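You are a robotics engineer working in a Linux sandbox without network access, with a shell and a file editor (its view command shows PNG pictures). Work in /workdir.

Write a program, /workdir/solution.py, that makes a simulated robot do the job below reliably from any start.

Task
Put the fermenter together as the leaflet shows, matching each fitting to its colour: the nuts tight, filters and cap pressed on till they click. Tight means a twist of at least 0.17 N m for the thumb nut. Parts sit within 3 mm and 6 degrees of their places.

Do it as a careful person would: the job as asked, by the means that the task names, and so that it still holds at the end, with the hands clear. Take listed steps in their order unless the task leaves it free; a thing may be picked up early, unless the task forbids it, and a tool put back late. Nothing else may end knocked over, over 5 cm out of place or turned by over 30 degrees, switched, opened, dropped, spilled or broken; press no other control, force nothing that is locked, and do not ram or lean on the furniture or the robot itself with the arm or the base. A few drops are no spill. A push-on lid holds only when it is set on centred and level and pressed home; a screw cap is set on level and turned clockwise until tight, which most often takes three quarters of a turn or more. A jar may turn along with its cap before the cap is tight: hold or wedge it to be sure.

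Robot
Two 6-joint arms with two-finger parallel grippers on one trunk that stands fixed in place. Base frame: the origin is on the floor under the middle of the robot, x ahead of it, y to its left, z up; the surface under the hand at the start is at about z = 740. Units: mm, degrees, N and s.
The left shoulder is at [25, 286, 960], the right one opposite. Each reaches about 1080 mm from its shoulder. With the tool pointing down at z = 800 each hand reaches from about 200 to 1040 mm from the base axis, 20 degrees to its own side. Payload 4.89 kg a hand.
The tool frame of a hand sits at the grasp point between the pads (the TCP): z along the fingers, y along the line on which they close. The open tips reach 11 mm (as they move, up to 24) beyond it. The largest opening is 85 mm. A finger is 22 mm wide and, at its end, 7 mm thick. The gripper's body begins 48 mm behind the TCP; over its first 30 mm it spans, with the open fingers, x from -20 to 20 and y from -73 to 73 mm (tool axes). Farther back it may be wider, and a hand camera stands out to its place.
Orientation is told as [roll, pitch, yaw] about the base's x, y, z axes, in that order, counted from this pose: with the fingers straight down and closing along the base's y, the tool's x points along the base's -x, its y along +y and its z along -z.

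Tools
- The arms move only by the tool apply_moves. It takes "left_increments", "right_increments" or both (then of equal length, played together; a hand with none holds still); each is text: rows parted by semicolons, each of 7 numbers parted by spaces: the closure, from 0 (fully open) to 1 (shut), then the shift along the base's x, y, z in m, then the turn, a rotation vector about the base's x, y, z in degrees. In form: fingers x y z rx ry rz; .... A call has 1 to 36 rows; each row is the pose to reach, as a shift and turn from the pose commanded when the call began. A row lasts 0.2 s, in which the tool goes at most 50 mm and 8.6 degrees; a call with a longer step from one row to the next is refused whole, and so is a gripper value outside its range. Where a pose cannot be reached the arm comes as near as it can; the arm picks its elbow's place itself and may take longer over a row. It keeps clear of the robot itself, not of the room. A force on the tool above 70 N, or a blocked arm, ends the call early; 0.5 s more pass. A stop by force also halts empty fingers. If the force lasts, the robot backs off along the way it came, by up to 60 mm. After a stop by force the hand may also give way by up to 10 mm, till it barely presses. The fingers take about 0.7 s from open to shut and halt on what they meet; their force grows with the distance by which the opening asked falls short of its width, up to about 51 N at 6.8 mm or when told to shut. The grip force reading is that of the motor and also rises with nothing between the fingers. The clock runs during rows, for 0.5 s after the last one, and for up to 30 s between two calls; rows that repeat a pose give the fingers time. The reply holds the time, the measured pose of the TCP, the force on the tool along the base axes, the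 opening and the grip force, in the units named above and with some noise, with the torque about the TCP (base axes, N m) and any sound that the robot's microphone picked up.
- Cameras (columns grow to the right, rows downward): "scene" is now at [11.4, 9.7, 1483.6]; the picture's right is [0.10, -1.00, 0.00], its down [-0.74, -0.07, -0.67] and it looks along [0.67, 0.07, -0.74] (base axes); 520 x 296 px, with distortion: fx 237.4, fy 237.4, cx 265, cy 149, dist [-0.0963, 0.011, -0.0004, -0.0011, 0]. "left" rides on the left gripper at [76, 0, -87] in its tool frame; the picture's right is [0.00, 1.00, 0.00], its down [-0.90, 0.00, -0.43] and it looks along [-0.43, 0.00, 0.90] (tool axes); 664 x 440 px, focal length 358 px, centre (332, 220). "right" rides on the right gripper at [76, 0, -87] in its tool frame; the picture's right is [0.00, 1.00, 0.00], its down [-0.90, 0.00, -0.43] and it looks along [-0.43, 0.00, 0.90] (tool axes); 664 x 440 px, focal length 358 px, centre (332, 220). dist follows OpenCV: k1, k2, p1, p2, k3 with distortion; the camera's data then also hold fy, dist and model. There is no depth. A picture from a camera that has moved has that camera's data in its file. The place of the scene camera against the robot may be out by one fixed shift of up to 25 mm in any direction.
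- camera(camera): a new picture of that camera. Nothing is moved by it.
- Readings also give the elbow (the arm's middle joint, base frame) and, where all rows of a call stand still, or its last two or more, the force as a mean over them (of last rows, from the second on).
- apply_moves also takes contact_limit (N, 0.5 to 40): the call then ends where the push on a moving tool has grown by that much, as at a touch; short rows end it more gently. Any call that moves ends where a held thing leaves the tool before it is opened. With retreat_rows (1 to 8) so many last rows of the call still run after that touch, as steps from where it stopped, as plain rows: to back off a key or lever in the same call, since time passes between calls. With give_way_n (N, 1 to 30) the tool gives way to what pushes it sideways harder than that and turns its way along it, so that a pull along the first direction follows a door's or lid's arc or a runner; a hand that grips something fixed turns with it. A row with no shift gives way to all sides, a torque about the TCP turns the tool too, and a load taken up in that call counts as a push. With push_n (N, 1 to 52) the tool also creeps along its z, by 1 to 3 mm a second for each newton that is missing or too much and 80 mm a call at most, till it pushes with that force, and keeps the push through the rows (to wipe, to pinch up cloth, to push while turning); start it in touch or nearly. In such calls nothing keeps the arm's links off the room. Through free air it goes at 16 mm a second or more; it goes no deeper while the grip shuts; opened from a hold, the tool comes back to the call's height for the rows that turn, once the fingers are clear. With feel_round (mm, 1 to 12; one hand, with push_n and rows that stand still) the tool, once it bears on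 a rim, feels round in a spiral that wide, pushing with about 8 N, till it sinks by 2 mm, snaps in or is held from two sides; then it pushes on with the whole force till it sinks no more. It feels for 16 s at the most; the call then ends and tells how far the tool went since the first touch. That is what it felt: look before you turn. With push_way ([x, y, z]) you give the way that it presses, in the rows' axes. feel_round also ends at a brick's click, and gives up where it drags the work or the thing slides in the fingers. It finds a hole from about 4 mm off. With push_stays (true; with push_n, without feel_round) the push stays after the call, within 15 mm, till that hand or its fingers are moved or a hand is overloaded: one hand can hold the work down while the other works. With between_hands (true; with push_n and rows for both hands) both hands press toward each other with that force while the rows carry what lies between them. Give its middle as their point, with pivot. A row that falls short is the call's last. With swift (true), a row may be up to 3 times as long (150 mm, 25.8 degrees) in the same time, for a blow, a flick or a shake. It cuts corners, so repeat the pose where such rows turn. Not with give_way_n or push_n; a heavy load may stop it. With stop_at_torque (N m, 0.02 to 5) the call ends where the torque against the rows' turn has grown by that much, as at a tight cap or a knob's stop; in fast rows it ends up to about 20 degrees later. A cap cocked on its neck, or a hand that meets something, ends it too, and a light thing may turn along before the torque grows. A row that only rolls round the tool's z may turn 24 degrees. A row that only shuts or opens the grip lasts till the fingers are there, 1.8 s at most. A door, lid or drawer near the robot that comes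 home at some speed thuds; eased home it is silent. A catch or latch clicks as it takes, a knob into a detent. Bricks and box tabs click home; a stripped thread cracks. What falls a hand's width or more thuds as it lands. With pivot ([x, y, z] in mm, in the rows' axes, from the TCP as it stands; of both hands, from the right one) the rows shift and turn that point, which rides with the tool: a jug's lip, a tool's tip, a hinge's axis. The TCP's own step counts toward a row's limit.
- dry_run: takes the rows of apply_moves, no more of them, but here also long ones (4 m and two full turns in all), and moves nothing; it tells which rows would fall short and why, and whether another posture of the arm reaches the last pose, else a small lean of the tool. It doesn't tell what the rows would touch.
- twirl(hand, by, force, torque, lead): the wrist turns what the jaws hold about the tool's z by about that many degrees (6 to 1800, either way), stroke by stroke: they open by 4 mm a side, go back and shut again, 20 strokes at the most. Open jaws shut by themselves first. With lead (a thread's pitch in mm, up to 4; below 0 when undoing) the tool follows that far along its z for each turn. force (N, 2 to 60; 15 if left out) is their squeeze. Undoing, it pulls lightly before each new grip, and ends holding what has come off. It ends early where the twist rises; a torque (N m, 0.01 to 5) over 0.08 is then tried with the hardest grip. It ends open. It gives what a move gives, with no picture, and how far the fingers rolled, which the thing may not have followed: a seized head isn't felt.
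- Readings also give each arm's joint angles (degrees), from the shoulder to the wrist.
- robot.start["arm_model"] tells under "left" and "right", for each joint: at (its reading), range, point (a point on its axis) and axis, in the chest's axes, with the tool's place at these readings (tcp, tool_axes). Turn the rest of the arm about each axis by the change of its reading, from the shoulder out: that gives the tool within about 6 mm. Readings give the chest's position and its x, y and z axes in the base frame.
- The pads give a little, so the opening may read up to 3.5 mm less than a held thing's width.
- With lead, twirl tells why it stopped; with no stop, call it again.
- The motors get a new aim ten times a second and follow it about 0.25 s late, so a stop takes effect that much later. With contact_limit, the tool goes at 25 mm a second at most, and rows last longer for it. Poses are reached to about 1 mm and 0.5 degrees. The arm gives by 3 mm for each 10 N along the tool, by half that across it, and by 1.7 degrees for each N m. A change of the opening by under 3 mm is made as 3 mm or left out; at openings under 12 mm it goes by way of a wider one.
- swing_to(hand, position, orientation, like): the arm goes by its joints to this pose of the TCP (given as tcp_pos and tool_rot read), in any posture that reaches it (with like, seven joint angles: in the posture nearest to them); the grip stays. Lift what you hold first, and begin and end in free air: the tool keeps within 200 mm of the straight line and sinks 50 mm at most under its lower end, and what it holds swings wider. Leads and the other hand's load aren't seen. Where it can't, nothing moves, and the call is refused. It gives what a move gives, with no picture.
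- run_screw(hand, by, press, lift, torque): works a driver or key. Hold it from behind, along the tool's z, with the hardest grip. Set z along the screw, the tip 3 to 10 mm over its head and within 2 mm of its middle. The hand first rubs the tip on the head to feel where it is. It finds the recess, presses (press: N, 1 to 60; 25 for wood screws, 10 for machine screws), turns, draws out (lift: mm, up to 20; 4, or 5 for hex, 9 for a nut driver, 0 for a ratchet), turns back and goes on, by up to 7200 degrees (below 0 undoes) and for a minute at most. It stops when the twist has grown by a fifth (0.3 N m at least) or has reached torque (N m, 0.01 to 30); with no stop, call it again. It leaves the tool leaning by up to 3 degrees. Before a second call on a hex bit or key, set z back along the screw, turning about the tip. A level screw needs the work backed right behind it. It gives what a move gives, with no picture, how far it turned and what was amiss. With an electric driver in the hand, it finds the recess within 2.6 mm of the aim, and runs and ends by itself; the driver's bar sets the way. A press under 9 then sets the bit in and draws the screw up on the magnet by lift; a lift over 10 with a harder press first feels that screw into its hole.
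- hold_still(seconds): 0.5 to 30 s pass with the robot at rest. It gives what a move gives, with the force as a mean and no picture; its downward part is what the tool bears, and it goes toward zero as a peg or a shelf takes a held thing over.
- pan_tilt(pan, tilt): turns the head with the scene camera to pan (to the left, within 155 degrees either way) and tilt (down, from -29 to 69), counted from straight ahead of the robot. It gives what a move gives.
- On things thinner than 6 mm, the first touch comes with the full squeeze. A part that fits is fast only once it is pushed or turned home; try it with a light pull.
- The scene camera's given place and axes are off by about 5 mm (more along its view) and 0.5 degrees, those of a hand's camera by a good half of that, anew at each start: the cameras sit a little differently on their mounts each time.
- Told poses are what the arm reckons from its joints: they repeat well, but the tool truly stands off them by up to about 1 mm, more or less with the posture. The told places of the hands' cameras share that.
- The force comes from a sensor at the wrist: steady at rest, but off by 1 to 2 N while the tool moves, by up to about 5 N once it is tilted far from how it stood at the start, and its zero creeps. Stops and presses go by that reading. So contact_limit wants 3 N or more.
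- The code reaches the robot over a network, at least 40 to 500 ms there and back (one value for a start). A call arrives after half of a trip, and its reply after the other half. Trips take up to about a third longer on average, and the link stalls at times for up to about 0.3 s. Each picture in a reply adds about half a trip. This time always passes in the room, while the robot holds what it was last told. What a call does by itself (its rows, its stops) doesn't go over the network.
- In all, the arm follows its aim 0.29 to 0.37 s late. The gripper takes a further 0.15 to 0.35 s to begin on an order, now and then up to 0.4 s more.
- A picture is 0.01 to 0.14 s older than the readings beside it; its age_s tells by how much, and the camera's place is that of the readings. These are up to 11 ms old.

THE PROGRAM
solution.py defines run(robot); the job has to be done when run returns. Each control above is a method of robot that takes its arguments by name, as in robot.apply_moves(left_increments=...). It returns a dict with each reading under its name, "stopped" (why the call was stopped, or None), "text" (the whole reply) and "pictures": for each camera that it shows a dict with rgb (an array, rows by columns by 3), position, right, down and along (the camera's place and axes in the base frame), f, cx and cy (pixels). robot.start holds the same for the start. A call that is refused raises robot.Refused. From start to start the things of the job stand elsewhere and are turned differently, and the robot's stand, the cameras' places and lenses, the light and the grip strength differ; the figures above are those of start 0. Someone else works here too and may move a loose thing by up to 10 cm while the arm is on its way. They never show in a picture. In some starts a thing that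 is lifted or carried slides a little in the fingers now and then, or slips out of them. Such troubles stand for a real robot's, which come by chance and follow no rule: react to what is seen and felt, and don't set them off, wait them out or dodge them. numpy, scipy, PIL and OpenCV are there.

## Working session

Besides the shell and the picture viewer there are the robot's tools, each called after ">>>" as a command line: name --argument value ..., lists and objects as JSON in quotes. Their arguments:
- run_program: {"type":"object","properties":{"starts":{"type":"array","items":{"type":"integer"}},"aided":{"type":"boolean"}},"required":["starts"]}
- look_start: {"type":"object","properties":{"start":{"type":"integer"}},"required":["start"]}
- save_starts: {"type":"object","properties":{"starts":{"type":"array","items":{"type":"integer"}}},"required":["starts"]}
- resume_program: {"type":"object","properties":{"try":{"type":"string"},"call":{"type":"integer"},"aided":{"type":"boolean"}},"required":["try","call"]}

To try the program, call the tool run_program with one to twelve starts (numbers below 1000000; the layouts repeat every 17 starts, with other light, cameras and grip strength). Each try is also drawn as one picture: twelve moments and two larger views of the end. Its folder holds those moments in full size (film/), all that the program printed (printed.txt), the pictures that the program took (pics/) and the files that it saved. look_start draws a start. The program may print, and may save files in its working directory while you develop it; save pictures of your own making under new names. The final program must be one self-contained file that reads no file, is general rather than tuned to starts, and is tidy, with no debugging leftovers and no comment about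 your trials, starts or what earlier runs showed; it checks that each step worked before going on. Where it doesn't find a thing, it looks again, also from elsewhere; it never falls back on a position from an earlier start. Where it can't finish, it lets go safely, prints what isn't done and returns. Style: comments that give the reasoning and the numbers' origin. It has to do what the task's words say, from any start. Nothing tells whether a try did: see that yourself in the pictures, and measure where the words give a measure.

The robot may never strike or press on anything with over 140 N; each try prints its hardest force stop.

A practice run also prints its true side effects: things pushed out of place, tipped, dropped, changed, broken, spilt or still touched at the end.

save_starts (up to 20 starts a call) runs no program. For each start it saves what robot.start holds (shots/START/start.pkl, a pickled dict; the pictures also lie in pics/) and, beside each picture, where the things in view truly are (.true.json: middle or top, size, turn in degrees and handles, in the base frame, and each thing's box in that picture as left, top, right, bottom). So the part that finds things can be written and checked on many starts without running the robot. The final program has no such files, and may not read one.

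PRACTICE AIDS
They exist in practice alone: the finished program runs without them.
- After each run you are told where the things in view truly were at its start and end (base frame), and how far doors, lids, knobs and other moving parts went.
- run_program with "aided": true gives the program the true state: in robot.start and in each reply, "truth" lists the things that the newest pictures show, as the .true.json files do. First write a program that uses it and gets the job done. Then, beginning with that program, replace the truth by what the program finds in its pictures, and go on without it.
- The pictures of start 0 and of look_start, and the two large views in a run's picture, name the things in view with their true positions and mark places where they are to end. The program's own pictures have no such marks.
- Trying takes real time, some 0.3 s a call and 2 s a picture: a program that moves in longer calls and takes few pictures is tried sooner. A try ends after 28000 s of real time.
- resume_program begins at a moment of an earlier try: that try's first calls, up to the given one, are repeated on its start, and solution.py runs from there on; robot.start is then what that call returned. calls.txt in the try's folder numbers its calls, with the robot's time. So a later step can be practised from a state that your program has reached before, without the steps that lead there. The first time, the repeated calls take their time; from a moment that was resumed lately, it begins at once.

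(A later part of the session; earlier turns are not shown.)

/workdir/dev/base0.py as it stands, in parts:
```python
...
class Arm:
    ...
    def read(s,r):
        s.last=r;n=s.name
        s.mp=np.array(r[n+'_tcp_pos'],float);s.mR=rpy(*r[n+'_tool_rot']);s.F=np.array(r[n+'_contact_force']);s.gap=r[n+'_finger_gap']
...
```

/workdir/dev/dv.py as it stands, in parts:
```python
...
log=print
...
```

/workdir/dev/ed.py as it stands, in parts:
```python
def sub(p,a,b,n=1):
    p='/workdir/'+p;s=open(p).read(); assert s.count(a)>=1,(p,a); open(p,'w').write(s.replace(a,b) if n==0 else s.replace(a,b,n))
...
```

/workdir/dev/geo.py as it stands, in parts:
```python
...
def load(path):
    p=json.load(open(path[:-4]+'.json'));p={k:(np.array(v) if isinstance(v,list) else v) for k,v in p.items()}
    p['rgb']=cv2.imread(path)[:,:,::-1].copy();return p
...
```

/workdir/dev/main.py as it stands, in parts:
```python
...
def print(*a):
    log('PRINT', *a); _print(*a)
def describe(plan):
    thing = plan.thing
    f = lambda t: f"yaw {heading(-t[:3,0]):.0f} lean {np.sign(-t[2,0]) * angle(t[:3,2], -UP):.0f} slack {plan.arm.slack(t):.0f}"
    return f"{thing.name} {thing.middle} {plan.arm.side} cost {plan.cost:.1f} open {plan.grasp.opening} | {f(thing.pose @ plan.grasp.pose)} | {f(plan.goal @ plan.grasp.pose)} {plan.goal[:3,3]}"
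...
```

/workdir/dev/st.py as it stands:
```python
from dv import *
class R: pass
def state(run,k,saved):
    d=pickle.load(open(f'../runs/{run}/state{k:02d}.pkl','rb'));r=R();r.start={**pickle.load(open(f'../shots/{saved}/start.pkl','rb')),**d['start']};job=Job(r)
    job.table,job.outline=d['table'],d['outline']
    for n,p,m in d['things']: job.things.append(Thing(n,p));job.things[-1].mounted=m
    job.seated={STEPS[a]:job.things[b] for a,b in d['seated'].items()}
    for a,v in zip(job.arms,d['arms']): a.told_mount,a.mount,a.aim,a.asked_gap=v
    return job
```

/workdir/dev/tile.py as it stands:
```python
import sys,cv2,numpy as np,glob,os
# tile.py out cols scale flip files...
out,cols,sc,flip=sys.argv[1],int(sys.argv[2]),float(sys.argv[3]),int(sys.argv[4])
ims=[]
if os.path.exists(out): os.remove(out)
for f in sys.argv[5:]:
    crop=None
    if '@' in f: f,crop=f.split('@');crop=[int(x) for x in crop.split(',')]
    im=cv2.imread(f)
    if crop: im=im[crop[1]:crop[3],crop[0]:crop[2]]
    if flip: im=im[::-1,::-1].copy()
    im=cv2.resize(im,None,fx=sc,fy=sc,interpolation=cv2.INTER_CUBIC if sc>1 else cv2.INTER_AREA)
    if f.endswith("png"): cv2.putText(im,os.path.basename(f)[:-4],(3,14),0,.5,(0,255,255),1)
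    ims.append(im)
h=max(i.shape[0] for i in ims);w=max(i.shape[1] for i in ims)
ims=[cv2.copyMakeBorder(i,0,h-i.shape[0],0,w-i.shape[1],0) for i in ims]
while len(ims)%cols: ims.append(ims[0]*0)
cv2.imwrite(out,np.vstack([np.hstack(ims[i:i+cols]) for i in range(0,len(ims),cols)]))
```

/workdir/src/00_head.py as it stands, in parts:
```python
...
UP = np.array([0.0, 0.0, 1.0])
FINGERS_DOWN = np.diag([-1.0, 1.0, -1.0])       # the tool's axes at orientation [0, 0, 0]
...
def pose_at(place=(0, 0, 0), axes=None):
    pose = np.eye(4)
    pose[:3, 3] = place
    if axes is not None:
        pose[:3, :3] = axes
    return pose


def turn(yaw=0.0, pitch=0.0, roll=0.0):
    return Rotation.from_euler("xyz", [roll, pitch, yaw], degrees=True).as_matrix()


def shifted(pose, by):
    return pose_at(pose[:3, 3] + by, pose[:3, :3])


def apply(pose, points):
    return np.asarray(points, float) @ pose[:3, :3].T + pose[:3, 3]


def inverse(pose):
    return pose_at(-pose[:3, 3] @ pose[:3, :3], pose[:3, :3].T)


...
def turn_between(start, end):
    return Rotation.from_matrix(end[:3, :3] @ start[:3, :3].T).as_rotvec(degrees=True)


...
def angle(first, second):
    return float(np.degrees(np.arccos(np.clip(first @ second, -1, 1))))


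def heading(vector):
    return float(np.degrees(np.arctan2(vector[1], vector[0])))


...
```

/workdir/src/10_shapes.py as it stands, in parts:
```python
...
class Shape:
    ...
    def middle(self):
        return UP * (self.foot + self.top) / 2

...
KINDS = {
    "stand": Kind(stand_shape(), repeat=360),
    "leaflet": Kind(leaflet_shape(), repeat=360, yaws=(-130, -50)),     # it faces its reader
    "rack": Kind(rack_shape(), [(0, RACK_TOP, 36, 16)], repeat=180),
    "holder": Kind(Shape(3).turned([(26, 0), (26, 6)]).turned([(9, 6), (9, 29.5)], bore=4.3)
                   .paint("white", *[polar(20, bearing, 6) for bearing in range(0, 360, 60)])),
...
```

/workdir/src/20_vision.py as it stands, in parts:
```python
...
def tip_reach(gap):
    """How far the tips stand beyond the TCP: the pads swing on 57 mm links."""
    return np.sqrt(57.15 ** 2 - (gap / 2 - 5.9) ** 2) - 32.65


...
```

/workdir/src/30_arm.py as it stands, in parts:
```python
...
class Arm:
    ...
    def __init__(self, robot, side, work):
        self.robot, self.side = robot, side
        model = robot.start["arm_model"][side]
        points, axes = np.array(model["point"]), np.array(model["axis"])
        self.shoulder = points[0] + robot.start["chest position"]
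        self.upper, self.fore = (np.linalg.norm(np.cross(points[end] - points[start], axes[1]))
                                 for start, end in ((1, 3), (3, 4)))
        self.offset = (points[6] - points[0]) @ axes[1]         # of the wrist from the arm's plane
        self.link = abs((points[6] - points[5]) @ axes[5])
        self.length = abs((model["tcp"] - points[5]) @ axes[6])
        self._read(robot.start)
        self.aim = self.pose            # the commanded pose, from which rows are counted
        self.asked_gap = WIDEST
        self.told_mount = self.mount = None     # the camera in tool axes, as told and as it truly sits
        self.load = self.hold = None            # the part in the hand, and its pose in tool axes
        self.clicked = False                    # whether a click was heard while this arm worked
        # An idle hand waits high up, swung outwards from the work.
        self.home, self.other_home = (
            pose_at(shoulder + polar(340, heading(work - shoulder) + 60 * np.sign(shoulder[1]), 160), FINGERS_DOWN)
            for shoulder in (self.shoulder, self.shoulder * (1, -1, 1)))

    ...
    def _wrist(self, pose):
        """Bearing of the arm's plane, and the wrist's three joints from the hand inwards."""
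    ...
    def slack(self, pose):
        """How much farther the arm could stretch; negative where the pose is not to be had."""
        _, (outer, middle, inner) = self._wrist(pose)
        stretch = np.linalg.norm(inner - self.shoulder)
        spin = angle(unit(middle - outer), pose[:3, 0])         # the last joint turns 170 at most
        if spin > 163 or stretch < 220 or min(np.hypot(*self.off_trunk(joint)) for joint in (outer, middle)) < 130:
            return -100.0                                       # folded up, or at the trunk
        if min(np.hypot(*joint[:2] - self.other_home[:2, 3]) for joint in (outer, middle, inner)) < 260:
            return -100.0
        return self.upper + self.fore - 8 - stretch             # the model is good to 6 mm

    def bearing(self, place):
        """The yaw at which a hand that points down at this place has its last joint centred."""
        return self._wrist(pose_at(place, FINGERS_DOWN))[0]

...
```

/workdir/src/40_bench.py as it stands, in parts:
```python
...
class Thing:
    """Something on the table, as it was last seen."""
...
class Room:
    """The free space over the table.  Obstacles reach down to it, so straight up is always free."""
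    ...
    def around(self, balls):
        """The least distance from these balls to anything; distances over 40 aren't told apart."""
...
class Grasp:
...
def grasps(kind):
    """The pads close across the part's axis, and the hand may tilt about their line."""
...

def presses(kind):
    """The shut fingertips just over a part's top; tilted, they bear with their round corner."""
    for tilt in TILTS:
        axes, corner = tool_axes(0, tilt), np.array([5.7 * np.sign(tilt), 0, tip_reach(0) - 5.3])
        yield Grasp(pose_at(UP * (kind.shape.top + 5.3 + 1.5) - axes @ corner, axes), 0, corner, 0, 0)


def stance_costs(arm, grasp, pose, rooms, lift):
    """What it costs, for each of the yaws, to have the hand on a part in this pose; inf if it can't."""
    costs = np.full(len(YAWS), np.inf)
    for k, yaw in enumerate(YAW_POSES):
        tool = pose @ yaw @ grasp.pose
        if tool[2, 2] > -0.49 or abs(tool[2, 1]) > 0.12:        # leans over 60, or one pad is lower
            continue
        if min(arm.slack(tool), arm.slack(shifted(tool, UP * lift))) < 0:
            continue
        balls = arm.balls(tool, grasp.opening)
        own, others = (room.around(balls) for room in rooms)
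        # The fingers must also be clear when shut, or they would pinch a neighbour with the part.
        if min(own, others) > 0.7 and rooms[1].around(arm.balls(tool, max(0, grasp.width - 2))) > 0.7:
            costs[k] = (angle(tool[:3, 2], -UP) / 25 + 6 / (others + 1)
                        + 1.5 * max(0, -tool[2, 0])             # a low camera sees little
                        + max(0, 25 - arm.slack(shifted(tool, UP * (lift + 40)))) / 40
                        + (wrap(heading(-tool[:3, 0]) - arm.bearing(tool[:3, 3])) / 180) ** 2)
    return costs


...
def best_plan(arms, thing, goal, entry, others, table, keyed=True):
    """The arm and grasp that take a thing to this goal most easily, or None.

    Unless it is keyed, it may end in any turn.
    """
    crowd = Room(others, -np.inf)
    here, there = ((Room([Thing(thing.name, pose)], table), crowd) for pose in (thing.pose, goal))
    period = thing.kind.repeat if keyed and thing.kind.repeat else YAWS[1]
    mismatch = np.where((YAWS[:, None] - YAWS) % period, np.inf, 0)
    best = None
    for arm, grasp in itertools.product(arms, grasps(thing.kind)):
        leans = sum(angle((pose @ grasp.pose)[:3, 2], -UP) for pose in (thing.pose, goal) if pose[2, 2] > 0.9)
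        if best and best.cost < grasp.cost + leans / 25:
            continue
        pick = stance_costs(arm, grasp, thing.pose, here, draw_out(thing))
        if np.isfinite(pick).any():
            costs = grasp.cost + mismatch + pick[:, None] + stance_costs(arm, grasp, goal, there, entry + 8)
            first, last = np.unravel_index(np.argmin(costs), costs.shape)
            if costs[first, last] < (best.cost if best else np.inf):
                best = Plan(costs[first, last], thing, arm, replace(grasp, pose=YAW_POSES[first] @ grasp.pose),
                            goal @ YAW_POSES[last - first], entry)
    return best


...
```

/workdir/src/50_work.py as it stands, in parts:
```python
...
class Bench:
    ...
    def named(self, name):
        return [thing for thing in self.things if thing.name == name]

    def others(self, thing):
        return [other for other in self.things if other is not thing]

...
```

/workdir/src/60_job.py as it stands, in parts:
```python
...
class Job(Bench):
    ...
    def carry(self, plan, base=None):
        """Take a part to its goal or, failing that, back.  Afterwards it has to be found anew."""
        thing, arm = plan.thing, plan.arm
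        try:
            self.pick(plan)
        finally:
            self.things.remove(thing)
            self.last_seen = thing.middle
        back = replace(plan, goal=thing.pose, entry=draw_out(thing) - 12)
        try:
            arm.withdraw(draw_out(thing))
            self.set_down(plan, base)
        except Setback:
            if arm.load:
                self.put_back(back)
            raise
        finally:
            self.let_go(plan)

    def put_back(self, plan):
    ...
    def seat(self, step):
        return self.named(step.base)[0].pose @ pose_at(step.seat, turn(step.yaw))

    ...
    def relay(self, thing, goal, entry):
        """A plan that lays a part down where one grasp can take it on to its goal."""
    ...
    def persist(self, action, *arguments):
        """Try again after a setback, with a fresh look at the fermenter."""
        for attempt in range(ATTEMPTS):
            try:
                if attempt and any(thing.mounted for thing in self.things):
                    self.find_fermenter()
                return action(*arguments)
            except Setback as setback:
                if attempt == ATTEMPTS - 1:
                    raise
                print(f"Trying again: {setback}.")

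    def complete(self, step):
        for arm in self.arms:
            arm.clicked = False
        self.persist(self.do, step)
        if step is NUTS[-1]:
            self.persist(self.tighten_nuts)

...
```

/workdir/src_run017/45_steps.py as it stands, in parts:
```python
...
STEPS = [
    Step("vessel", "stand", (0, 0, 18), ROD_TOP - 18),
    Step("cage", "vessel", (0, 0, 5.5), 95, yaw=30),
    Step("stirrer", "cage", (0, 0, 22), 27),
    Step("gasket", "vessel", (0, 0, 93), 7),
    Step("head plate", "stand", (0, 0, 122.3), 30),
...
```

```bash
cd /workdir
cd runs/018_start2; awk '/=== step 2 /,0' log.txt | grep -v warily | head -14 | cut -c1-190; grep -n -B1 "short by" raw.txt | head -5 | cut -c1-900
```

```text
[61 198s] === step 2 stirrer real 383
[61 198s] plan stirrer [434.  255.5 764.2] right cost 5.9 open 19 | yaw 134 lean -30 slack 84 | yaw 69 lean 60 slack 182 [702.5 208.  791.4]
[65 211s]   refit stirrer 0.62 [-0.3 -0.1  0.2] [-0.1 -0.1 -0. ]
[65 211s]     ends [71. 46.]
[66 214s] PRINT Trying again: the right hand did not arrive (out of reach).
[70 226s]   refit stand 0.52 [-0.5  0.3 -0.1] [0. 0. 0.]
[75 240s] sighted stirrer 0.40 [432.9 254.1 763.9]
[78 249s]   confirm [(0.57, 90)]
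[78 249s]   refit stirrer 0.58 [-0.2 -0.1  0.3] [-0.2 -0.2 -0.1]
[78 249s]     ends [71. 35.]
[78 249s] plan stirrer [433.4 254.8 764.1] right cost 5.9 open 19 | yaw 134 lean -30 slack 84 | yaw 69 lean 60 slack 182 [702.1 208.3 791.3]
[82 266s]   refit stirrer 0.61 [0.3 0.9 0.2] [-0.1 -0.1  0.2]
[82 266s]     ends [66. 30.]
[83 269s] PRINT Trying again: the right hand did not arrive (out of reach).
197-#66 apply_moves {'right_increments': '8 rows .. 0.77647 -0.00264 -0.00044 -0.05501 -0.07259 -0.03417 -0.03101'}
198:time_s: 214.3 | tcp_pos: [407.8, 282.6, 823.0] | tool_rot: [0.0, 30.0, 134.0] | contact_force: [-0.9, -0.3, 0.0] | ft_torque: [0.06, -0.11, 0.04] | finger_gap: 18.7 | gripper_force: 0.0 | joint angles: [62.3, 57.2, 0.0, 53.8, 100.7, 118.3, -69.1] | right hand out of reach, approached as far as the arm can: row 5 (row 5: the arm would meet the other arm; short by 12.0 mm and 0.0 degrees) STOP=None ['right hand out of reach, approached as far as the arm can']
--
248-#83 apply_moves {'right_increments': '8 rows .. 0.77647 -0.00191 -0.00003 -0.05530 -0.09033 -0.08716 0.18467'}
249:time_s: 268.7 | tcp_pos: [407.3, 284.0, 827.4] | tool_rot: [0.0, 30.4, 134.0] | contact_force: [0.2, 0.7, 0.4] | ft_torque: [-0.06, 0.05, -0.04] | finger_gap: 18.7 | gripper_force: 0.0 | joint angles: [62.4, 57.2, 0.0, 53.0, 99.8, 118.7, -68.9] | right hand out of reach, approached as far as the arm can: row 4 (row 4: the arm would meet the other arm; short by 5.0 mm and 0.0 degrees) STOP=None ['right hand out of reach, approached as far as the arm can']
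```

```bash
cd /workdir/dev && grep -A1 "left_increments" ../runs/018_start2/raw.txt | grep -B1 -E "time_s: 20[0-9]" | cut -c1-330 | tail -2; cat > t29.py <<'E'
from st import *
job=state('018_start2',2,2);L,R=job.arms
print('home',L.home[:3,3],L._wrist(L.home),L.offset,R.offset,L.shoulder)
p=pose_at((407.8,282.6,823),turn(134,30)@FINGERS_DOWN);print(R._wrist(p))
for run,k,name,s in (('018_start8',17,'air filter',8),):
    job=state(run,k,s)
    print([(t.name,t.middle.round(),round(heading(t.pose[:3,0] if t.standing else t.pose[:3,2]))) for t in job.things if not t.mounted or t.name=='stand'])
E
python3 t29.py; awk '/=== step 17 /,0' ../runs/018_start8/log.txt | head -12 | cut -c1-170;  awk '/=== step 8 /,0' ../runs/018_start6/log.txt | head -12 | cut -c1-170; grep -B6 -A8 "nut slipped" ../runs/018_start6/log.txt | cut -c1-150
```

```text
#62 apply_moves {'left_increments': '19 rows .. 1.00000 -0.37549 0.43643 0.17324 -0.33029 -5.02221 6.83908'}
time_s: 202.9 | tcp_pos: [310.6, 648.4, 1119.8] | tool_rot: [-0.2, -0.2, -0.1] | contact_force: [-1.0, -0.9, 0.4] | mean force: [-1.0, -0.9, -0.07] | ft_torque: [0.14, -0.11, -0.01] | finger_gap: 0.0 | gripper_force: 33.4 | joint angles: [-65.8, -25.1, 0.0, 112.6, 87.4, 89.8, -65.9] STOP=None []
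home [ 311.12  649.1  1120.1 ] (np.float64(65.58414402119969), array([[ 311.12,  649.1 , 1362.2 ],
       [ 269.79,  558.06, 1362.2 ],
       [ 147.73,  613.47, 1362.2 ]])) -134.05553999999998 134.09127999999998 [ 59.9 420.  960.1]
(np.float64(62.25692025534647), array([[ 323.73,  369.66, 1032.62],
       [ 277.91,  282.54, 1050.42],
       [ 396.59,  220.12, 1050.42]]))
[('stand', array([741., 234., 822.]), -79), ('leaflet', array([949., 243., 787.]), -83), ('holder', array([712.,  75., 757.]), 0), ('motor', array([794.,  39., 785.]), 0), ('air filter', array([887., 178., 753.]), 159), ('rack', array([885., -54., 856.]), -83)]
[580 1488s] === step 17 air filter real 2044
[580 1488s] PRINT Trying again: no grasp takes the air filter to its place.
[582 1520s]   refit head plate 0.81 [-0.3 -0.1  0.3] [ 0.  0. -0.]
[582 1520s] PRINT Trying again: no grasp takes the air filter to its place.
[584 1552s]   refit head plate 0.81 [-0.   0.   0.2] [ 0.  0. -0.]
[584 1552s] PRINT Trying again: no grasp takes the air filter to its place.
[586 1584s]   refit head plate 0.81 [-0.   0.1  0.1] [0. 0. 0.]
[586 1584s] PRINT Trying again: no grasp takes the air filter to its place.
[588 1616s]   refit head plate 0.82 [-0.1 -0.   0.1] [ 0.  0. -0.]
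[588 1616s] PRINT Trying again: no grasp takes the air filter to its place.
[590 1648s]   refit head plate 0.82 [-0.  0.  0.] [0. 0. 0.]
[590 1648s] Traceback (most recent call last):
[273 884s] === step 8 nut real 1209
[273 884s] make room rack [ 551.8 -181.6  852.8] left cost 0.4 open 47 | yaw -87 lean 0 slack 129 | yaw -87 lean 0 slack 129 [ 551.8 -181.6  738.8]
[275 919s]   refit rack 0.63 [-0.4 -0.3 -0.3] [0.  0.  0.2]
[277 923s]   refit rack 0.86 [ 0.5  0.  -1.9] [ 0.   0.  -0.2]
[279 929s]   gripped 33.50 36 [ 0.9 -0.1  0.4] [-0.5  0.  -0.2]
[280 930s]   rack [0.9 0.6 2.3] [ 0.9 -0.1 -6.1] 33.50
[281 936s]   rack [-39.1  -2.3   4.2] [ 1.2 -0.5 -6.4] 33.50
[282 938s]   rack [-39.2  -2.4   0.5] [ 0.5 -0.1 -5. ] 33.50
[283 941s] PRINT Trying again: no grasp takes the nut to its place.
[285 977s]   refit head plate 0.86 [-0.1 -0.1  0.3] [0.  0.  0.1]
[285 977s] PRINT Trying again: no grasp takes the nut to its place.
[287 1010s]   refit head plate 0.84 [-0.1 -0.1  0.2] [ 0.  0. -0.]
[215 698s] === step 7 nut real 952
[215 698s] plan nut [637.1 -90.  747.8] right cost 1.4 open 34.6 | yaw 60 lean 0 slack 256 | yaw 44 lean 0 slack 139 [506.6 190.5 872.1]
[218 709s]   refit nut 0.91 [ 0.1  0.3 -0.1] [0. 0. 0.]
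[220 713s]   refit nut 0.89 [-0.  -0.3  0.1] [0. 0. 0.]
[222 719s]   gripped 23.90 23.60 [-0.8 -0.4  0.1] [-0.3  0.2  0.5]
[224 724s]     !! None stopped in row 6 (right hand): the held thing left the tool; the commanded pose is now the measured one
[225 727s] PRINT Trying again: the nut slipped out of the fingers.
[228 736s]   refit head plate 0.85 [-0.6 -0.   0.4] [0.  0.  0.1]
[231 747s] sighted nut 0.64 [591.3 -43.  750.1]
[233 753s]   confirm [(0.49, 0), (0.78, 90), (0.41, 180)]
[233 753s]   refit nut 0.79 [ 0.1  0.  -0.1] [ 0.7 -0.3  0.2]
[233 753s]     ends [78. 40.]
[233 753s] plan nut [ 352.1 -284.9  747.6] right cost 1.5 open 34.6 | yaw -0 lean -10 slack 562 | yaw 44 lean -10 slack 91 [506.  190.5 872.6]
[235 761s]   refit nut 0.91 [-0.1 -0.3 -0.1] [0. 0. 0.]
[237 766s]   refit nut 0.90 [ 0.2  0.1 -0.2] [0. 0. 0.]
```

```bash
cd /workdir/dev && cat > t30.py <<'E'
from st import *
import re
# distances to the other shoulder reached in successful moves
job=state('018_start2',2,2);best=[]
for f in glob.glob('../runs/01[2378]_*/raw.txt'):
    for m in re.finditer(r"apply_moves \{'(left|right)_inc.*\n.*tcp_pos: \[(.*?)\] \| tool_rot: \[(.*?)\](.*)",open(f).read()):
        arm=job.arms[m[1]=='right'];r=eval(m[3]);p=pose_at(eval(m[2]),turn(r[2],r[1],r[0])@FINGERS_DOWN)
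        J=arm._wrist(p)[1];d=np.linalg.norm(J-arm.shoulder*(1,-1,1),axis=1)
        if d.min()<420 or 'short by' in m[4]: best.append((round(d.min()),f[8:20],d.round(),m[2],re.findall(r'row \d+: (.*?); short',m[4])[:1]))
seen=set()
for b in sorted(best,key=lambda b:b[0]):
    k=(b[0]//15,b[1],str(b[4]))
    if k not in seen and len(seen)<14: print(*b);seen.add(k)
# where the small parts lie, in the leaflet's axes, and their gaps to other things
done=set();P=[]
for f in sorted(glob.glob('../runs/01[2378]_*/state00.pkl'))[::-1]:
    run=f.split('/')[2];s=int(run.split('start')[1])
    if s%17 in done or s==112: continue
    done.add(s%17);job=state(run,0,s%17);st=job.named('stand')[0];lf=job.named('leaflet')[0]
    for t in job.things:
        if t.name in('nut','cap','air filter','exhaust filter','motor','holder','stirrer'):
            q=(t.middle-st.middle)@lf.pose[:3,:3]
            P.append((q[1],q[0],*[Room([o for o in job.others(t) if o.name==n],-np.inf).around(np.array([[*t.middle[:2],job.table,60]]))+60 for n in ('stand','rack','leaflet','motor','nut')]))
P=np.array(P);print(sorted(done));print(np.percentile(P,[0,2,10,25,50,75,90,100],axis=0).round())
E
python3 t30.py
```

```text
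272 018_start2/r [277. 272. 401.] 407.3, 284.0, 827.4 ['the arm would meet the other arm']
287 017_start107 [287. 287. 419.] 422.5, -121.9, 793.4 []
289 018_start2/r [292. 289. 413.] 408.8, 283.0, 865.7 []
332 017_start107 [332. 354. 480.] 417.3, -73.0, 886.1 []
334 018_start2/r [334. 341. 461.] 407.0, 230.0, 897.1 []
352 018_start6/r [352. 354. 474.] 340.1, 297.0, 891.4 []
360 018_start6/r [371. 360. 493.] 403.3, 286.8, 764.7 []
416 018_start13/ [416. 452. 574.] 507.1, -79.6, 792.2 []
874 018_start146 [939. 874. 979.] 866.4, 19.2, 1050.6 ['joint 3 at its end (1 is at the shoulder)']
902 012_start109 [996. 902. 939.] 248.4, -522.0, 882.2 ["the arm would meet the robot's body"]
[0, 1, 2, 4, 5, 6, 7, 8, 9, 10, 13, 15, 16]
[[-315. -237.   38.   31.   39.   31.   33.]
 [-270. -122.   41.   37.   67.   46.   39.]
 [-236.   -2.   65.   59.  100.  100.   51.]
 [-200.  124.  100.   94.  100.  100.   67.]
 [-135.  209.  100.  100.  100.  100.  100.]
 [ -70.  352.  100.  100.  100.  100.  100.]
 [  82.  414.  100.  100.  100.  100.  100.]
 [ 277.  532.  100.  100.  100.  100.  100.]]
```

```bash
cd /workdir/dev && cat > e1.py <<'E'
from ed import *
sub('src/40_bench.py','''def presses(kind):''','''def rough_grasps(kind):
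    """Good enough to lay a short part elsewhere that lies on its side: askew, or by its two ends."""
    shape = kind.shape
    for grasp, skew in itertools.product(grasps(kind), (-20, 20)):
        if 60 <= round(angle(grasp.pose[:3, 2], -UP)) <= 120:
            twist = pose_at(grasp.point, turn(skew)) @ pose_at(-grasp.point)
            yield replace(grasp, pose=grasp.pose @ twist, width=grasp.width + 1.5, opening=grasp.opening + 4,
                          cost=grasp.cost + 3)
    length = shape.top - shape.foot
    for roll in (80, 90, 100, -80, -90, -100):
        axes, point = turn(roll=roll), UP * (tip_reach(length) - 5.3)
        yield Grasp(pose_at(shape.middle - axes @ point, axes), length, point, length + 7, 3)


def presses(kind):''')
sub('src/40_bench.py','''abs(tool[2, 1]) > 0.12:        # leans over 60, or one pad is lower''','''abs(tool[2, 1]) > 0.27:        # leans over 60, or sideways over 15''')
sub('src/40_bench.py','''+ 1.5 * max(0, -tool[2, 0])             # a low camera sees little
''','''+ 8 * abs(tool[2, 1])
                        + 1.5 * max(0, -tool[2, 0])             # a low camera sees little
                        + 3 * arm.troubles_near(tool)
''')
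sub('src/40_bench.py','''    for arm, grasp in itertools.product(arms, grasps(thing.kind)):
        leans''','''    rough = not (keyed or thing.standing) and abs(goal[2, 2]) < 0.1 and thing.kind.shape.top - thing.kind.shape.foot < 50
    for grasp, arm in itertools.product([*grasps(thing.kind), *(rough_grasps(thing.kind) if rough else ())], arms):
        leans''')
sub('src/30_arm.py','''        if min(np.hypot(*joint[:2] - self.other_home[:2, 3]) for joint in (outer, middle, inner)) < 260:
            return -100.0
''','''        if any(np.hypot(*joint[:2] - self.other_home[:2, 3]) < 260
               or np.linalg.norm(joint - self.shoulder * (1, -1, 1)) < 310 for joint in (outer, middle, inner)):
            return -100.0                                       # at the other arm's hand or shoulder
''')
sub('src/30_arm.py','''    def bearing(self, place):''','''    def troubles_near(self, pose):
        return sum(np.hypot(*(pose - other)[:2, 3]) < 70 and np.linalg.norm(turn_between(pose, other)) < 25
                   for other in self.troubles)

    def bearing(self, place):''')
sub('src/30_arm.py','''        # An idle hand waits''','''        self.troubles = []                      # poses in which the step went wrong: others are tried next
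        # An idle hand waits''')
sub('src/60_job.py','''            if arm.load:
                self.put_back(back)
''','''            if arm.load:
                arm.troubles.append(plan.goal @ plan.grasp.pose)
                self.put_back(back)
''')
sub('src/60_job.py','''                print(f"Trying again: {setback}.")
''','''                print(f"Trying again: {setback}.")
                for arm in self.arms:
                    arm.troubles.append(arm.aim)
''')
sub('src/60_job.py','''            arm.clicked = False
''','''            arm.clicked, arm.troubles = False, []
''')
E
python3 e1.py; cat > t31.py <<'E'
from st import *
from multiprocessing import Pool
import collections
def can(job,th,G,without=(),things=None):
    rooms=Room([th],job.table),Room([t for t in (things or job.things) if t not in without],-np.inf)
    arms=sorted(job.arms,key=lambda a:np.linalg.norm(a.shoulder-th.middle))
    return any(np.isfinite(stance_costs(a,g,th.pose,rooms,32)).any() for g in G for a in arms)
def one(run):
    s=int(run.split('start')[1]);rng=np.random.default_rng(s);out=[]
    for name,rest,k,gap in (('air filter','lying',16,39),('cap','upright',15,31),('nut','upright',5,32),('nut','lying',5,14),('motor','upright',18,40)):
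        job=state(run,0,s%17);start=[Thing(t.name,t.pose) for t in job.things if t.name!=name]
        for step in STEPS[:k]:
            t=[t for t in job.named(step.part) if not t.mounted]
            if t: t[0].pose=job.seat(step);t[0].mounted=True
        job.things=[t for t in job.things if t.name!=name or t.mounted]
        st=job.named('stand')[0];lf=job.named('leaflet')[0];n=0;G=list(grasps(KINDS[name]));RG=list(rough_grasps(KINDS[name])) if rest=='lying' else []
        while n<40:
            u,v=rng.uniform(-270,170),rng.uniform(-120,450);p=st.pose[:3,3]+lf.pose[:3,:3]@(v,u,0)
            if np.hypot(*p[:2])>1060 or Room(job.things+start,-np.inf).around(np.array([[*p,gap]]))<0 or apply(inverse(lf.pose),p)[1]>0 and abs(apply(inverse(lf.pose),p)[0])<230: continue
            n+=1;th=Thing(name,pose_at(p,turn(rng.uniform(0,360)))@KINDS[name].rests[rest])
            if can(job,th,G): r='ok'
            elif can(job,th,RG): r='rough'
            else:
                rack=job.named('rack')[0];away=-np.sign(apply(inverse(rack.pose),th.middle)[1])*rack.pose[:3,1]
                moved=[Thing(t.name,shifted(t.pose,40*away)) if t is rack or t.racked else t for t in job.things]
                loose=[t for t in job.things if not t.mounted and t.name in('motor','nut','cap','air filter','exhaust filter')]
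                r='rack' if can(job,th,G+RG,things=moved) else 'loose' if can(job,th,G+RG,loose) else 'early' if can(job,th,G+RG,things=start) else 'both' if can(job,th,G+RG,loose,moved) else 'NONE'
                if r in('NONE','early'): print(run,name,rest,r,p.round(),round(u),round(v),round(heading(th.pose[:3,2])),flush=True)
            out.append((name+' '+rest,r))
    return out
if __name__=='__main__':
    runs=['018_start%d'%s for s in (146,8,13,16,4,0,6,2)]+['017_start%d'%s for s in (103,107,109,111)]
    C=collections.defaultdict(collections.Counter)
    for o in Pool(2).imap(one,runs):
        for a,b in o: C[a][b]+=1
    for a in C: print(a,dict(C[a]))
E
time python3 t31.py > t31.out; tail -5 t31.out; grep -v "nut lying" t31.out | head -30
```

```text
air filter lying {'rack': 9, 'ok': 461, 'rough': 10}
cap upright {'ok': 475, 'rack': 5}
nut upright {'ok': 472, 'rack': 8}
nut lying {'ok': 422, 'rough': 35, 'rack': 13, 'early': 7, 'NONE': 2, 'loose': 1}
motor upright {'ok': 480}
air filter lying {'rack': 9, 'ok': 461, 'rough': 10}
cap upright {'ok': 475, 'rack': 5}
nut upright {'ok': 472, 'rack': 8}
motor upright {'ok': 480}
real	1m35.827s
user	2m41.895s
sys	0m9.210s
```

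```bash
cd /workdir/dev; cat > t32.py <<'E'
from st import *
exec(open('main.py').read().split('def describe')[1].split('def show')[0].join(['def describe','']))
def go(job,step,th):
    t=time.time();p=best_plan(job.arms,th,job.seat(step),step.entry,job.others(th),job.table);k='plan'
    if not p: p=job.relay(th,job.seat(step),step.entry);k='relay'
    print(k,p and describe(p),round(time.time()-t))
if __name__=='__main__':
  job=state('018_start2',2,2);go(job,STEPS[2],job.named('stirrer')[0])
  job=state('018_start8',17,8);go(job,STEPS[17],job.named('air filter')[0])
  job=state('018_start6',8,6);go(job,STEPS[8],[t for t in job.named('nut') if not t.mounted][0])
E
python3 t32.py; cd ../runs; awk '/=== step 17 /,/=== step 18/' 018_start13/log.txt | grep -v -E "warily|ends|head plate" | cut -c1-165 | head -36; awk '/=== step 10 /,/=== step 11/' 018_start146/log.txt | grep -v -E "warily|ends" | cut -c1-165 | head -40
```

```text
relay stirrer [433.96 255.49 764.24] left cost 6.4 open 19 | yaw -46 lean -0 slack 480 | yaw -45 lean 0 slack 158 [637.48 -97.48 763.96] 12
relay air filter [887.5  177.64 752.81] left cost 11.0 open 44.7 | yaw 69 lean -30 slack 31 | yaw 90 lean 0 slack 80 [778.85 -40.   753.04] 22
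relay nut [591.56 -42.68 750.14] left cost 12.1 open 25.0 | yaw -21 lean -10 slack 168 | yaw -0 lean 0 slack 243 [620.    31.   750.25] 28
[511 1472s] === step 17 air filter real 1859
[511 1472s] plan air filter [577.2 115.7 742. ] left cost 7.9 open 29 | yaw -7 lean 45 slack 453 | yaw 54 lean -45 slack 30 [793.8 155.3 901. ]
[513 1478s]   refit air filter 0.74 [ 1.  -1.1  0.4] [0.1 0.4 0.1]
[515 1482s]   refit air filter 0.79 [-1.   0.2  0.4] [-0.  -0.   0.2]
[517 1487s]   gripped 22.00 22 [ 1.8 -0.1  3.8] [-0.9 -0.2  1. ]
[519 1491s]     !! thud, thud stopped in row 6 (left hand): the held thing left the tool; the commanded pose is now the measured one
[520 1494s] PRINT Trying again: the air filter slipped out of the fingers.
[524 1504s] sighted air filter 0.38 [694.   10.4 742.4]
[526 1508s]   confirm [(0.5, 90), (0.37, 0), (0.36, 180)]
[526 1508s]   refit air filter 0.50 [ 0.3 -0.3 -0.1] [-0.1  0.2  1. ]
[526 1508s] relay air filter [694.    9.9 742.2] left cost 11.4 open 33 | yaw -152 lean -30 slack 218 | yaw -0 lean -30 slack 84 [598.9 -80.  742.5]
[529 1530s]   refit air filter 0.57 [-0.6  0.1 -0.2] [ 0.1 -0.1  0.1]
[531 1535s]   refit air filter 0.56 [-0.2  0.1 -0.1] [ 0.  -0.1 -0.6]
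[533 1540s]   gripped 22.00 22 [0.9 0.5 2. ] [ 0.1 -0.   2.3]
[536 1550s]   hold 0.69 [-1.1 -0.   0.9] [ 0.1 -0.3 -0.2] 22.00 [-1.2 -0.3  0.1]
[538 1556s]   lowered 7 [0.1 0.2 0.2] [-1.2 -0.2  1.2] False
[542 1569s] sighted air filter 0.59 [576.8 -81.5 750.1]
[544 1574s]   confirm [(0.71, 90), (0.41, 0), (0.45, 180)]
[544 1574s]   refit air filter 0.71 [ 0.1  0.  -0.3] [-0.   0.3 -0.1]
[544 1574s] plan air filter [581.3 -80.2 741.9] left cost 7.9 open 29 | yaw -180 lean -60 slack 283 | yaw -136 lean 30 slack 34 [793.7 155.4 901. ]
[548 1590s]   refit air filter 0.71 [ 0.5 -0.8 -0.3] [-0.   0.3 -0.2]
[550 1594s]   refit air filter 0.65 [-0.5  0.3 -0.4] [ 0.  -0.1 -0.1]
[551 1597s] PRINT Trying again: the fingers met something on their way down to the air filter.
[557 1617s] sighted air filter 0.61 [581.1 -80.8 742.5]
[559 1622s]   confirm [(0.71, 90), (0.27, 90), (0.46, 0), (0.45, 180)]
[559 1622s]   refit air filter 0.71 [ 0.   0.  -0.3] [-0.   0.4 -0.1]
[559 1622s] plan air filter [581.2 -80.4 741.8] left cost 7.9 open 29 | yaw -180 lean -60 slack 283 | yaw -136 lean 30 slack 34 [794.1 155.4 901.2]
[563 1638s]   refit air filter 0.71 [ 0.4 -0.6 -0.3] [-0.   0.2 -0.2]
[565 1642s]   refit air filter 0.65 [-0.5  0.2 -0.3] [ 0.  -0.1  0.1]
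[566 1646s] PRINT Trying again: the fingers met something on their way down to the air filter.
[572 1666s] sighted air filter 0.60 [581.3 -80.7 742.4]
[574 1670s]   confirm [(0.69, 90), (0.44, 0), (0.43, 180)]
[574 1670s]   refit air filter 0.70 [ 0.1  0.  -0.4] [-0.   0.4 -0. ]
[574 1670s] plan air filter [581.5 -80.1 741.8] left cost 7.9 open 29 | yaw 0 lean 45 slack 295 | yaw 54 lean -45 slack 30 [793.8 155.6 901.2]
[577 1684s]   refit air filter 0.75 [ 1.7 -0.2  0.7] [-0.   0.5  0.5]
[579 1688s]   refit air filter 0.76 [-1.4 -0.   0.6] [ 0.  -0.2 -0. ]
[527 1450s] === step 10 oxygen probe real 2456
[527 1450s] plan oxygen probe [ 921.4 -292.4  872. ] right cost 5.4 open 24.7 | yaw -50 lean 20 slack 76 | yaw 39 lean 20 slack 42 [890.3  28.1 872. ]
[529 1455s]   refit oxygen probe 0.64 [-0.6 -0.3 -0.4] [0. 0. 0.]
[531 1459s]   refit oxygen probe 0.68 [ 0.2 -0.1 -0. ] [0. 0. 0.]
[533 1463s]   gripped 18.10 17.70 [-0.2  0.4 -0.1] [ 0.  -0.1  0.6]
[536 1472s]   hold 0.60 [ 3.6 -0.1  4.7] [-0.3 -7.1  0.1] 18.10 [-0.6  0.4 -1.2]
[536 1472s]   refit head plate 0.88 [ 0.1  0.2 -0.2] [ 0.  0. -0.]
[540 1478s]   hold 0.56 [-0.2  0.3 -0. ] [ 0.8 -0.6 -0.1] 18.10 [-0.5  0.4 -1.4]
[540 1478s]   refit head plate 0.72 [ 0.2  0.1 -0. ] [ 0.  0. -0.]
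[544 1485s]   hold 0.51 [-0.4  0.1 -0.6] [-0.   0.9  0. ] 18.10 [-0.8  0.4 -1.3]
[544 1485s]   refit head plate 0.66 [-0.2 -0.   0. ] [0. 0. 0.]
[546 1489s] put back
[548 1495s]   hold 0.65 [-0.1 -0.2  3.1] [-0.5  4.9  0. ] 18.10 [-0.3  0.4 -1. ]
[551 1508s]   lowered 7 [ 0.6 -0.1 -6.9] [-0.5  0.5  0.4] False
[554 1513s]   hold 0.58 [ 2.9 -0.1  7.6] [ 0.  -0.7 -0. ] 18.10 [-0.3  0.7 -1.6]
[557 1526s]   lowered 7 [  0.6  -0.1 -15.1] [-0.6  0.1  0.3] False
[560 1532s]   hold 0.58 [-0.1  0.   0.2] [ 0.  -0.2 -0. ] 18.10 [-0.7  0.8 -1.5]
[563 1545s]   lowered 7 [  0.7  -0.4 -15.1] [-0.3  0.7  0.7] False
[566 1557s] PRINT Trying again: the oxygen probe did not go down into its place.
[568 1562s]   refit head plate 0.61 [-1.4 -0.3  0.1] [0.  0.  2.1]
[570 1567s] sighted oxygen probe 0.68 [ 922.4 -293.1  871.7]
[572 1570s]   confirm [(0.78, 0)]
[572 1570s]   refit oxygen probe 0.78 [ 0.1  0.  -0.3] [0. 0. 0.]
[572 1570s] plan oxygen probe [ 922.1 -293.   871.1] right cost 5.4 open 24.7 | yaw -50 lean 20 slack 75 | yaw 42 lean 20 slack 41 [889.8  29.  872. ]
[574 1576s]   refit oxygen probe 0.65 [ 0.1 -0.9 -0.1] [0. 0. 0.]
[576 1580s]   refit oxygen probe 0.67 [-0.1  0.2 -0. ] [0. 0. 0.]
[578 1585s]   gripped 18.10 17.70 [-0.3  0.6 -0.5] [ 0.  -0.1 -0.3]
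[581 1593s]   hold 0.54 [-0.5  0.  -0.9] [-0.1  0.9  0. ] 18.10 [-0.4  0.2 -1.1]
[581 1593s]   refit head plate 0.88 [1.5 0.2 0.1] [ 0.  0. -2.]
[583 1605s]   lowered 7 [-0.2  0.6 -0.3] [-0.1  0.5  0.4] False
[586 1612s]   refit head plate 0.78 [-0.2 -0.1 -0. ] [ 0.   0.  -0.1]
[586 1612s]   inspect oxygen probe 0.68 [0.2 0.1 0.1] [0. 0. 0.]
[586 1612s] === step 11 acidity probe real 2607
```

```bash
cd /workdir/runs; grep -A1 -E "^#(551|566) " 018_start13/raw.txt | cut -c1-330; grep -A1 -E "^#(534|535|537|538|541|545|549|551|552|557) " 018_start146/raw.txt | sed 's/ | finger_gap.*joint angles: \[[^]]*\]//; s/the commanded.*//;s/mean force.*ft_/ /' | grep -v "^--" | cut -c1-260; python3 - <<'E'
import json
for l in open('018_start146/truth.txt'):
    n,t=json.loads(l)
    if 531<=n<=570:
        print(n,[(x['centre'],x['tilt'],x['yaw']) for x in t if 'oxygen' in x['name'] or 'stand' in x['name']])
E
cd ..; python3 dev/tile.py v/a.png 3 0.8 1 runs/018_start146/p0536.png@130,0,530,440 runs/018_start146/p0554.png@130,0,530,440 runs/018_start13/p0550.png
```

```text
#551 apply_moves {'left_increments': '7 rows .. 0.65882 -0.00060 0.00030 -0.03235 0.07613 -0.05713 -0.04551', 'contact_limit': 6}
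time_s: 1597.1 | tcp_pos: [561.4, -80.7, 754.4] | tool_rot: [0.4, 59.6, -179.5] | contact_force: [2.5, -0.2, 1.5] | ft_torque: [0.03, 0.39, 0.06] | finger_gap: 28.7 | gripper_force: 0.1 | joint angles: [46.4, 60.3, 0.0, 100.2, 210.1, 128.7, -151.8] | stopped in row 7 (left hand): the force on the tool changed by as much as was a
--
#566 apply_moves {'left_increments': '7 rows .. 0.65882 -0.00050 0.00010 -0.03247 -0.00002 -0.03531 0.07081', 'contact_limit': 6}
time_s: 1645.9 | tcp_pos: [561.6, -80.9, 754.2] | tool_rot: [-0.1, 59.6, -179.9] | contact_force: [2.5, -0.1, 1.5] | ft_torque: [0.02, 0.37, 0.04] | finger_gap: 29.7 | gripper_force: 0.0 | joint angles: [46.4, 60.3, 0.0, 100.2, 210.0, 128.8, -151.9] | stopped in row 7 (left hand): the force on the tool changed by as much as was 
#534 apply_moves {'right_increments': '11 rows .. 1.00000 0.00000 0.00000 0.10800 0.00000 0.00000 0.00000'}
time_s: 1466.5 | tcp_pos: [917.0, -288.6, 1004.2] | tool_rot: [0.1, -20.0, -49.9] | contact_force: [-0.2, 1.0, -2.2] |  torque: [-0.2, -0.06, -0.01] STOP=None []
#535 apply_moves {'right_increments': '21 rows .. 1.00000 -0.03150 0.31265 0.05749 -0.03114 0.00284 89.43336'}
time_s: 1471.7 | tcp_pos: [885.6, 24.5, 1061.4] | tool_rot: [0.0, -19.9, 39.4] | contact_force: [-0.6, 0.5, -1.2] |  torque: [-0.09, -0.07, -0.01] STOP=None []
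#537 apply_moves {'right_increments': '8 rows .. 1.00000 0.00351 0.00318 -0.03317 -4.70075 5.25548 -0.01142', 'contact_limit': 7}
time_s: 1474.1 | tcp_pos: [886.3, 25.6, 1043.8] | tool_rot: [-0.2, -16.7, 39.4] | contact_force: [-1.0, 0.5, -1.7] | ft_torque: [-0.07, -0.13, -0.01] | right hand out of reach, approached as far as the arm can: row 5 (row 5: joint 3 at its end (1 is at the sho
#538 apply_moves {'right_increments': '4 rows .. 1.00000 0.00000 0.00000 0.00500 0.00000 0.00000 0.00000'}
time_s: 1475.9 | tcp_pos: [885.6, 24.4, 1047.9] | tool_rot: [-0.2, -16.8, 39.4] | contact_force: [-0.7, 0.6, -2.0] |  torque: [-0.08, -0.09, -0.02] STOP=None []
#541 apply_moves {'right_increments': '12 rows .. 1.00000 0.03768 0.01266 -0.03898 0.26135 0.97743 0.05676', 'contact_limit': 7}
time_s: 1480.6 | tcp_pos: [866.4, 19.2, 1050.6] | tool_rot: [0.0, -12.8, 39.3] | contact_force: [-0.7, 0.3, -0.8] | ft_torque: [-0.09, -0.08, 0.0] | right hand out of reach, approached as far as the arm can: row 6 (row 6: joint 3 at its end (1 is at the should
#545 apply_moves {'right_increments': '12 rows .. 1.00000 0.04055 0.01356 -0.03973 0.61570 -0.69847 -0.07293', 'contact_limit': 7}
time_s: 1487.6 | tcp_pos: [870.9, 21.0, 1043.4] | tool_rot: [0.4, -13.2, 39.8] | contact_force: [-1.2, 0.2, -1.0] | ft_torque: [-0.06, -0.14, 0.01] | right hand out of reach, approached as far as the arm can: row 8 (row 8: joint 3 at its end (1 is at the shoul
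#549 apply_moves {'right_increments': '9 rows .. 1.00000 -0.00124 0.00221 -0.03654 -4.01926 -2.74979 -0.00681', 'contact_limit': 7}
time_s: 1498.2 | tcp_pos: [918.4, -289.9, 1005.7] | tool_rot: [0.3, -18.2, -50.3] | contact_force: [-0.4, 0.9, -1.3] | ft_torque: [-0.16, -0.03, 0.02] STOP=None []
#551 apply_moves {'right_increments': '5 rows .. 1.00000 0.00000 0.00000 -0.01488 0.00000 0.00000 0.00000', 'contact_limit': 7}
time_s: 1507.8 | tcp_pos: [918.8, -289.6, 896.7] | tool_rot: [0.3, -18.3, -50.4] | contact_force: [-0.5, 0.5, 0.4] | ft_torque: [-0.16, -0.07, 0.03] | stopped in row 4 (right hand): the force on the tool changed by as much as was asked; 
#552 apply_moves {'right_increments': '11 rows .. 1.00000 0.00000 0.00000 0.10886 0.00000 0.00000 0.00000'}
time_s: 1510.8 | tcp_pos: [918.7, -289.7, 1005.3] | tool_rot: [0.3, -18.2, -50.4] | contact_force: [-0.4, 0.8, -1.7] |  torque: [-0.17, -0.05, 0.01] STOP=None []
#557 apply_moves {'right_increments': '5 rows .. 1.00000 0.00000 0.00000 -0.01488 0.00000 0.00000 0.00000', 'contact_limit': 7}
time_s: 1526.1 | tcp_pos: [919.3, -290.1, 896.6] | tool_rot: [0.2, -17.7, -50.3] | contact_force: [-0.6, 0.1, 0.3] | ft_torque: [-0.11, -0.07, 0.05] | stopped in row 5 (right hand): the force on the tool changed by as much as was asked; 
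531 [([865.0, 51.0, 806.0], 0, 19.0), ([920.0, -292.0, 825.0], 0, -83.0)]
536 [([865.0, 51.0, 806.0], 0, 19.0), ([889.0, 28.0, 990.0], 0, 6.0)]
540 [([865.0, 51.0, 806.0], 0, 19.0), ([849.0, 12.0, 996.0], 7, 6.0)]
544 [([865.0, 51.0, 806.0], 0, 19.0), ([844.0, 11.0, 996.0], 8, 7.0)]
548 [([865.0, 51.0, 806.0], 0, 19.0), ([917.0, -288.0, 971.0], 7, -83.0)]
554 [([865.0, 51.0, 806.0], 0, 19.0), ([920.0, -292.0, 973.0], 1, -83.0)]
560 [([865.0, 51.0, 806.0], 0, 19.0), ([921.0, -292.0, 981.0], 1, -84.0)]
568 [([865.0, 51.0, 806.0], 0, 19.0), ([921.0, -292.0, 825.0], 0, -83.0)]
570 [([865.0, 51.0, 806.0], 0, 19.0), ([921.0, -292.0, 825.0], 0, -83.0)]
```

View /workdir/v/a.png

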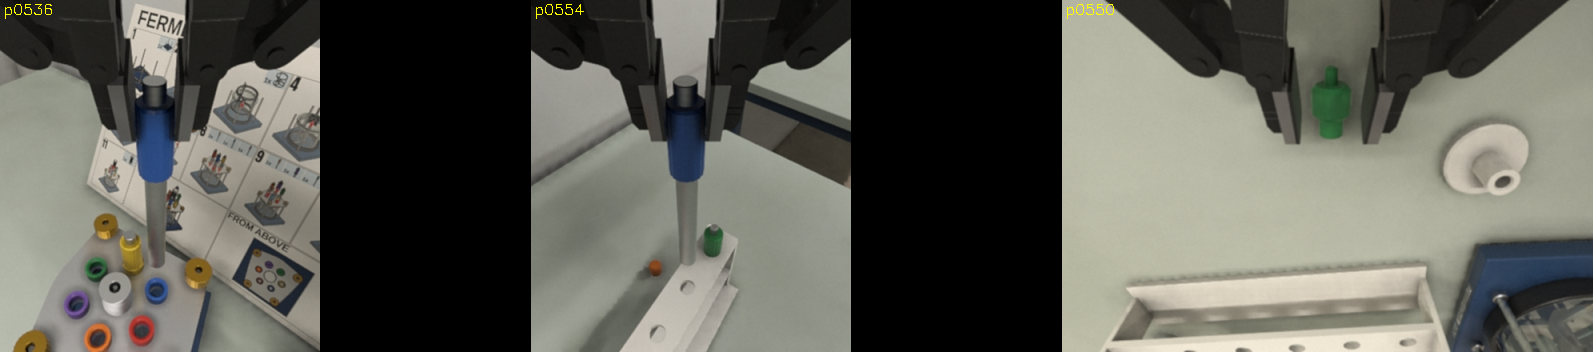

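```bash
cd /workdir/dev && cat > t33.py <<'E'
from dv import *
import re
N={'vessel':'glass vessel','cage':'baffle cage','motor':'stirrer motor','nut':'thumb nut','cap':'pipe cap'}
n=0;low=[]
for run in sorted(glob.glob('../runs/01[378]_*')):
    if not os.path.exists(run+'/truth.txt'): continue
    T=dict(json.loads(l) for l in open(run+'/truth.txt'));L=open(run+'/log.txt').read()
    F={int(r[0][1:5]):r for r in pickle.load(open(run+'/fits.pkl','rb')) if r[1].startswith('held')}
    for m in re.finditer(r'warily (\S+) (\S+)\n\[(\d+) \d+s\]   hold (\S+) \[(.*?)\] \[(.*?)\]',L):
        c=int(m[3]);d,r=(np.array(m[k].split(),float) for k in (5,6));name=F[c][1][5:-5];n+=1
        if float(m[4])<0.45: low.append((name[:6],m[4]))
        if abs(d).max()>1.6 or abs(r).max()>2.6:
            p=F[c][6];mid=apply(p,KINDS[name].shape.middle)
            t=min([t for t in T.get(c,[]) if t['name']==N.get(name,name)],key=lambda t:np.linalg.norm(t['centre']-mid),default=None)
            print(run[8:],c,name[:10],m[1],m[2],d,r,'tilt',round(angle(p[:3,2],UP)),t and (t['tilt'],(mid-t['centre']).round()))
print(n,low)
E
python3 t33.py | sed 's/array//; s/_start/_/'; cd ..; ls runs/018_start146/o05{36,81}*held*; python3 dev/tile.py v/a.png 4 1.3 0 runs/018_start146/o05{36,81}*held* runs/018_start{13,8}/o*held_oxy*
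```

```text
013_106 96 head plate 0.79 0.79 [ 0.2 -0.1  0.3] [-0.2 -1.7  3.7] tilt 1 (2, ([3., 0., 0.]))
013_106 114 head plate 0.78 0.79 [ 0.4 -0.1  0.6] [-0.2 -1.5  3.5] tilt 1 (1, ([3., 0., 1.]))
013_106 132 head plate 0.78 0.79 [ 0.1 -0.1  0.6] [-0.2 -1.5  3.6] tilt 2 (2, ([4., 0., 0.]))
013_106 672 exhaust co 0.51 0.53 [ 0.8 -0.1  0.5] [-0. -3. -0.] tilt 3 (0, ([ 1., -0., -1.]))
runs/018_start146/o0536_114_held_oxygen_probe.jpg
runs/018_start146/o0581_127_held_oxygen_probe.jpgTraceback (most recent call last):
  File "/workdir/dev/t33.py", line 8, in <module>
    F={int(r[0][1:5]):r for r in pickle.load(open(run+'/fits.pkl','rb')) if r[1].startswith('held')}
                                             ~~~~^^^^^^^^^^^^^^^^^^^^^^
FileNotFoundError: [Errno 2] No such file or directory: '../runs/013_start112/fits.pkl'
```

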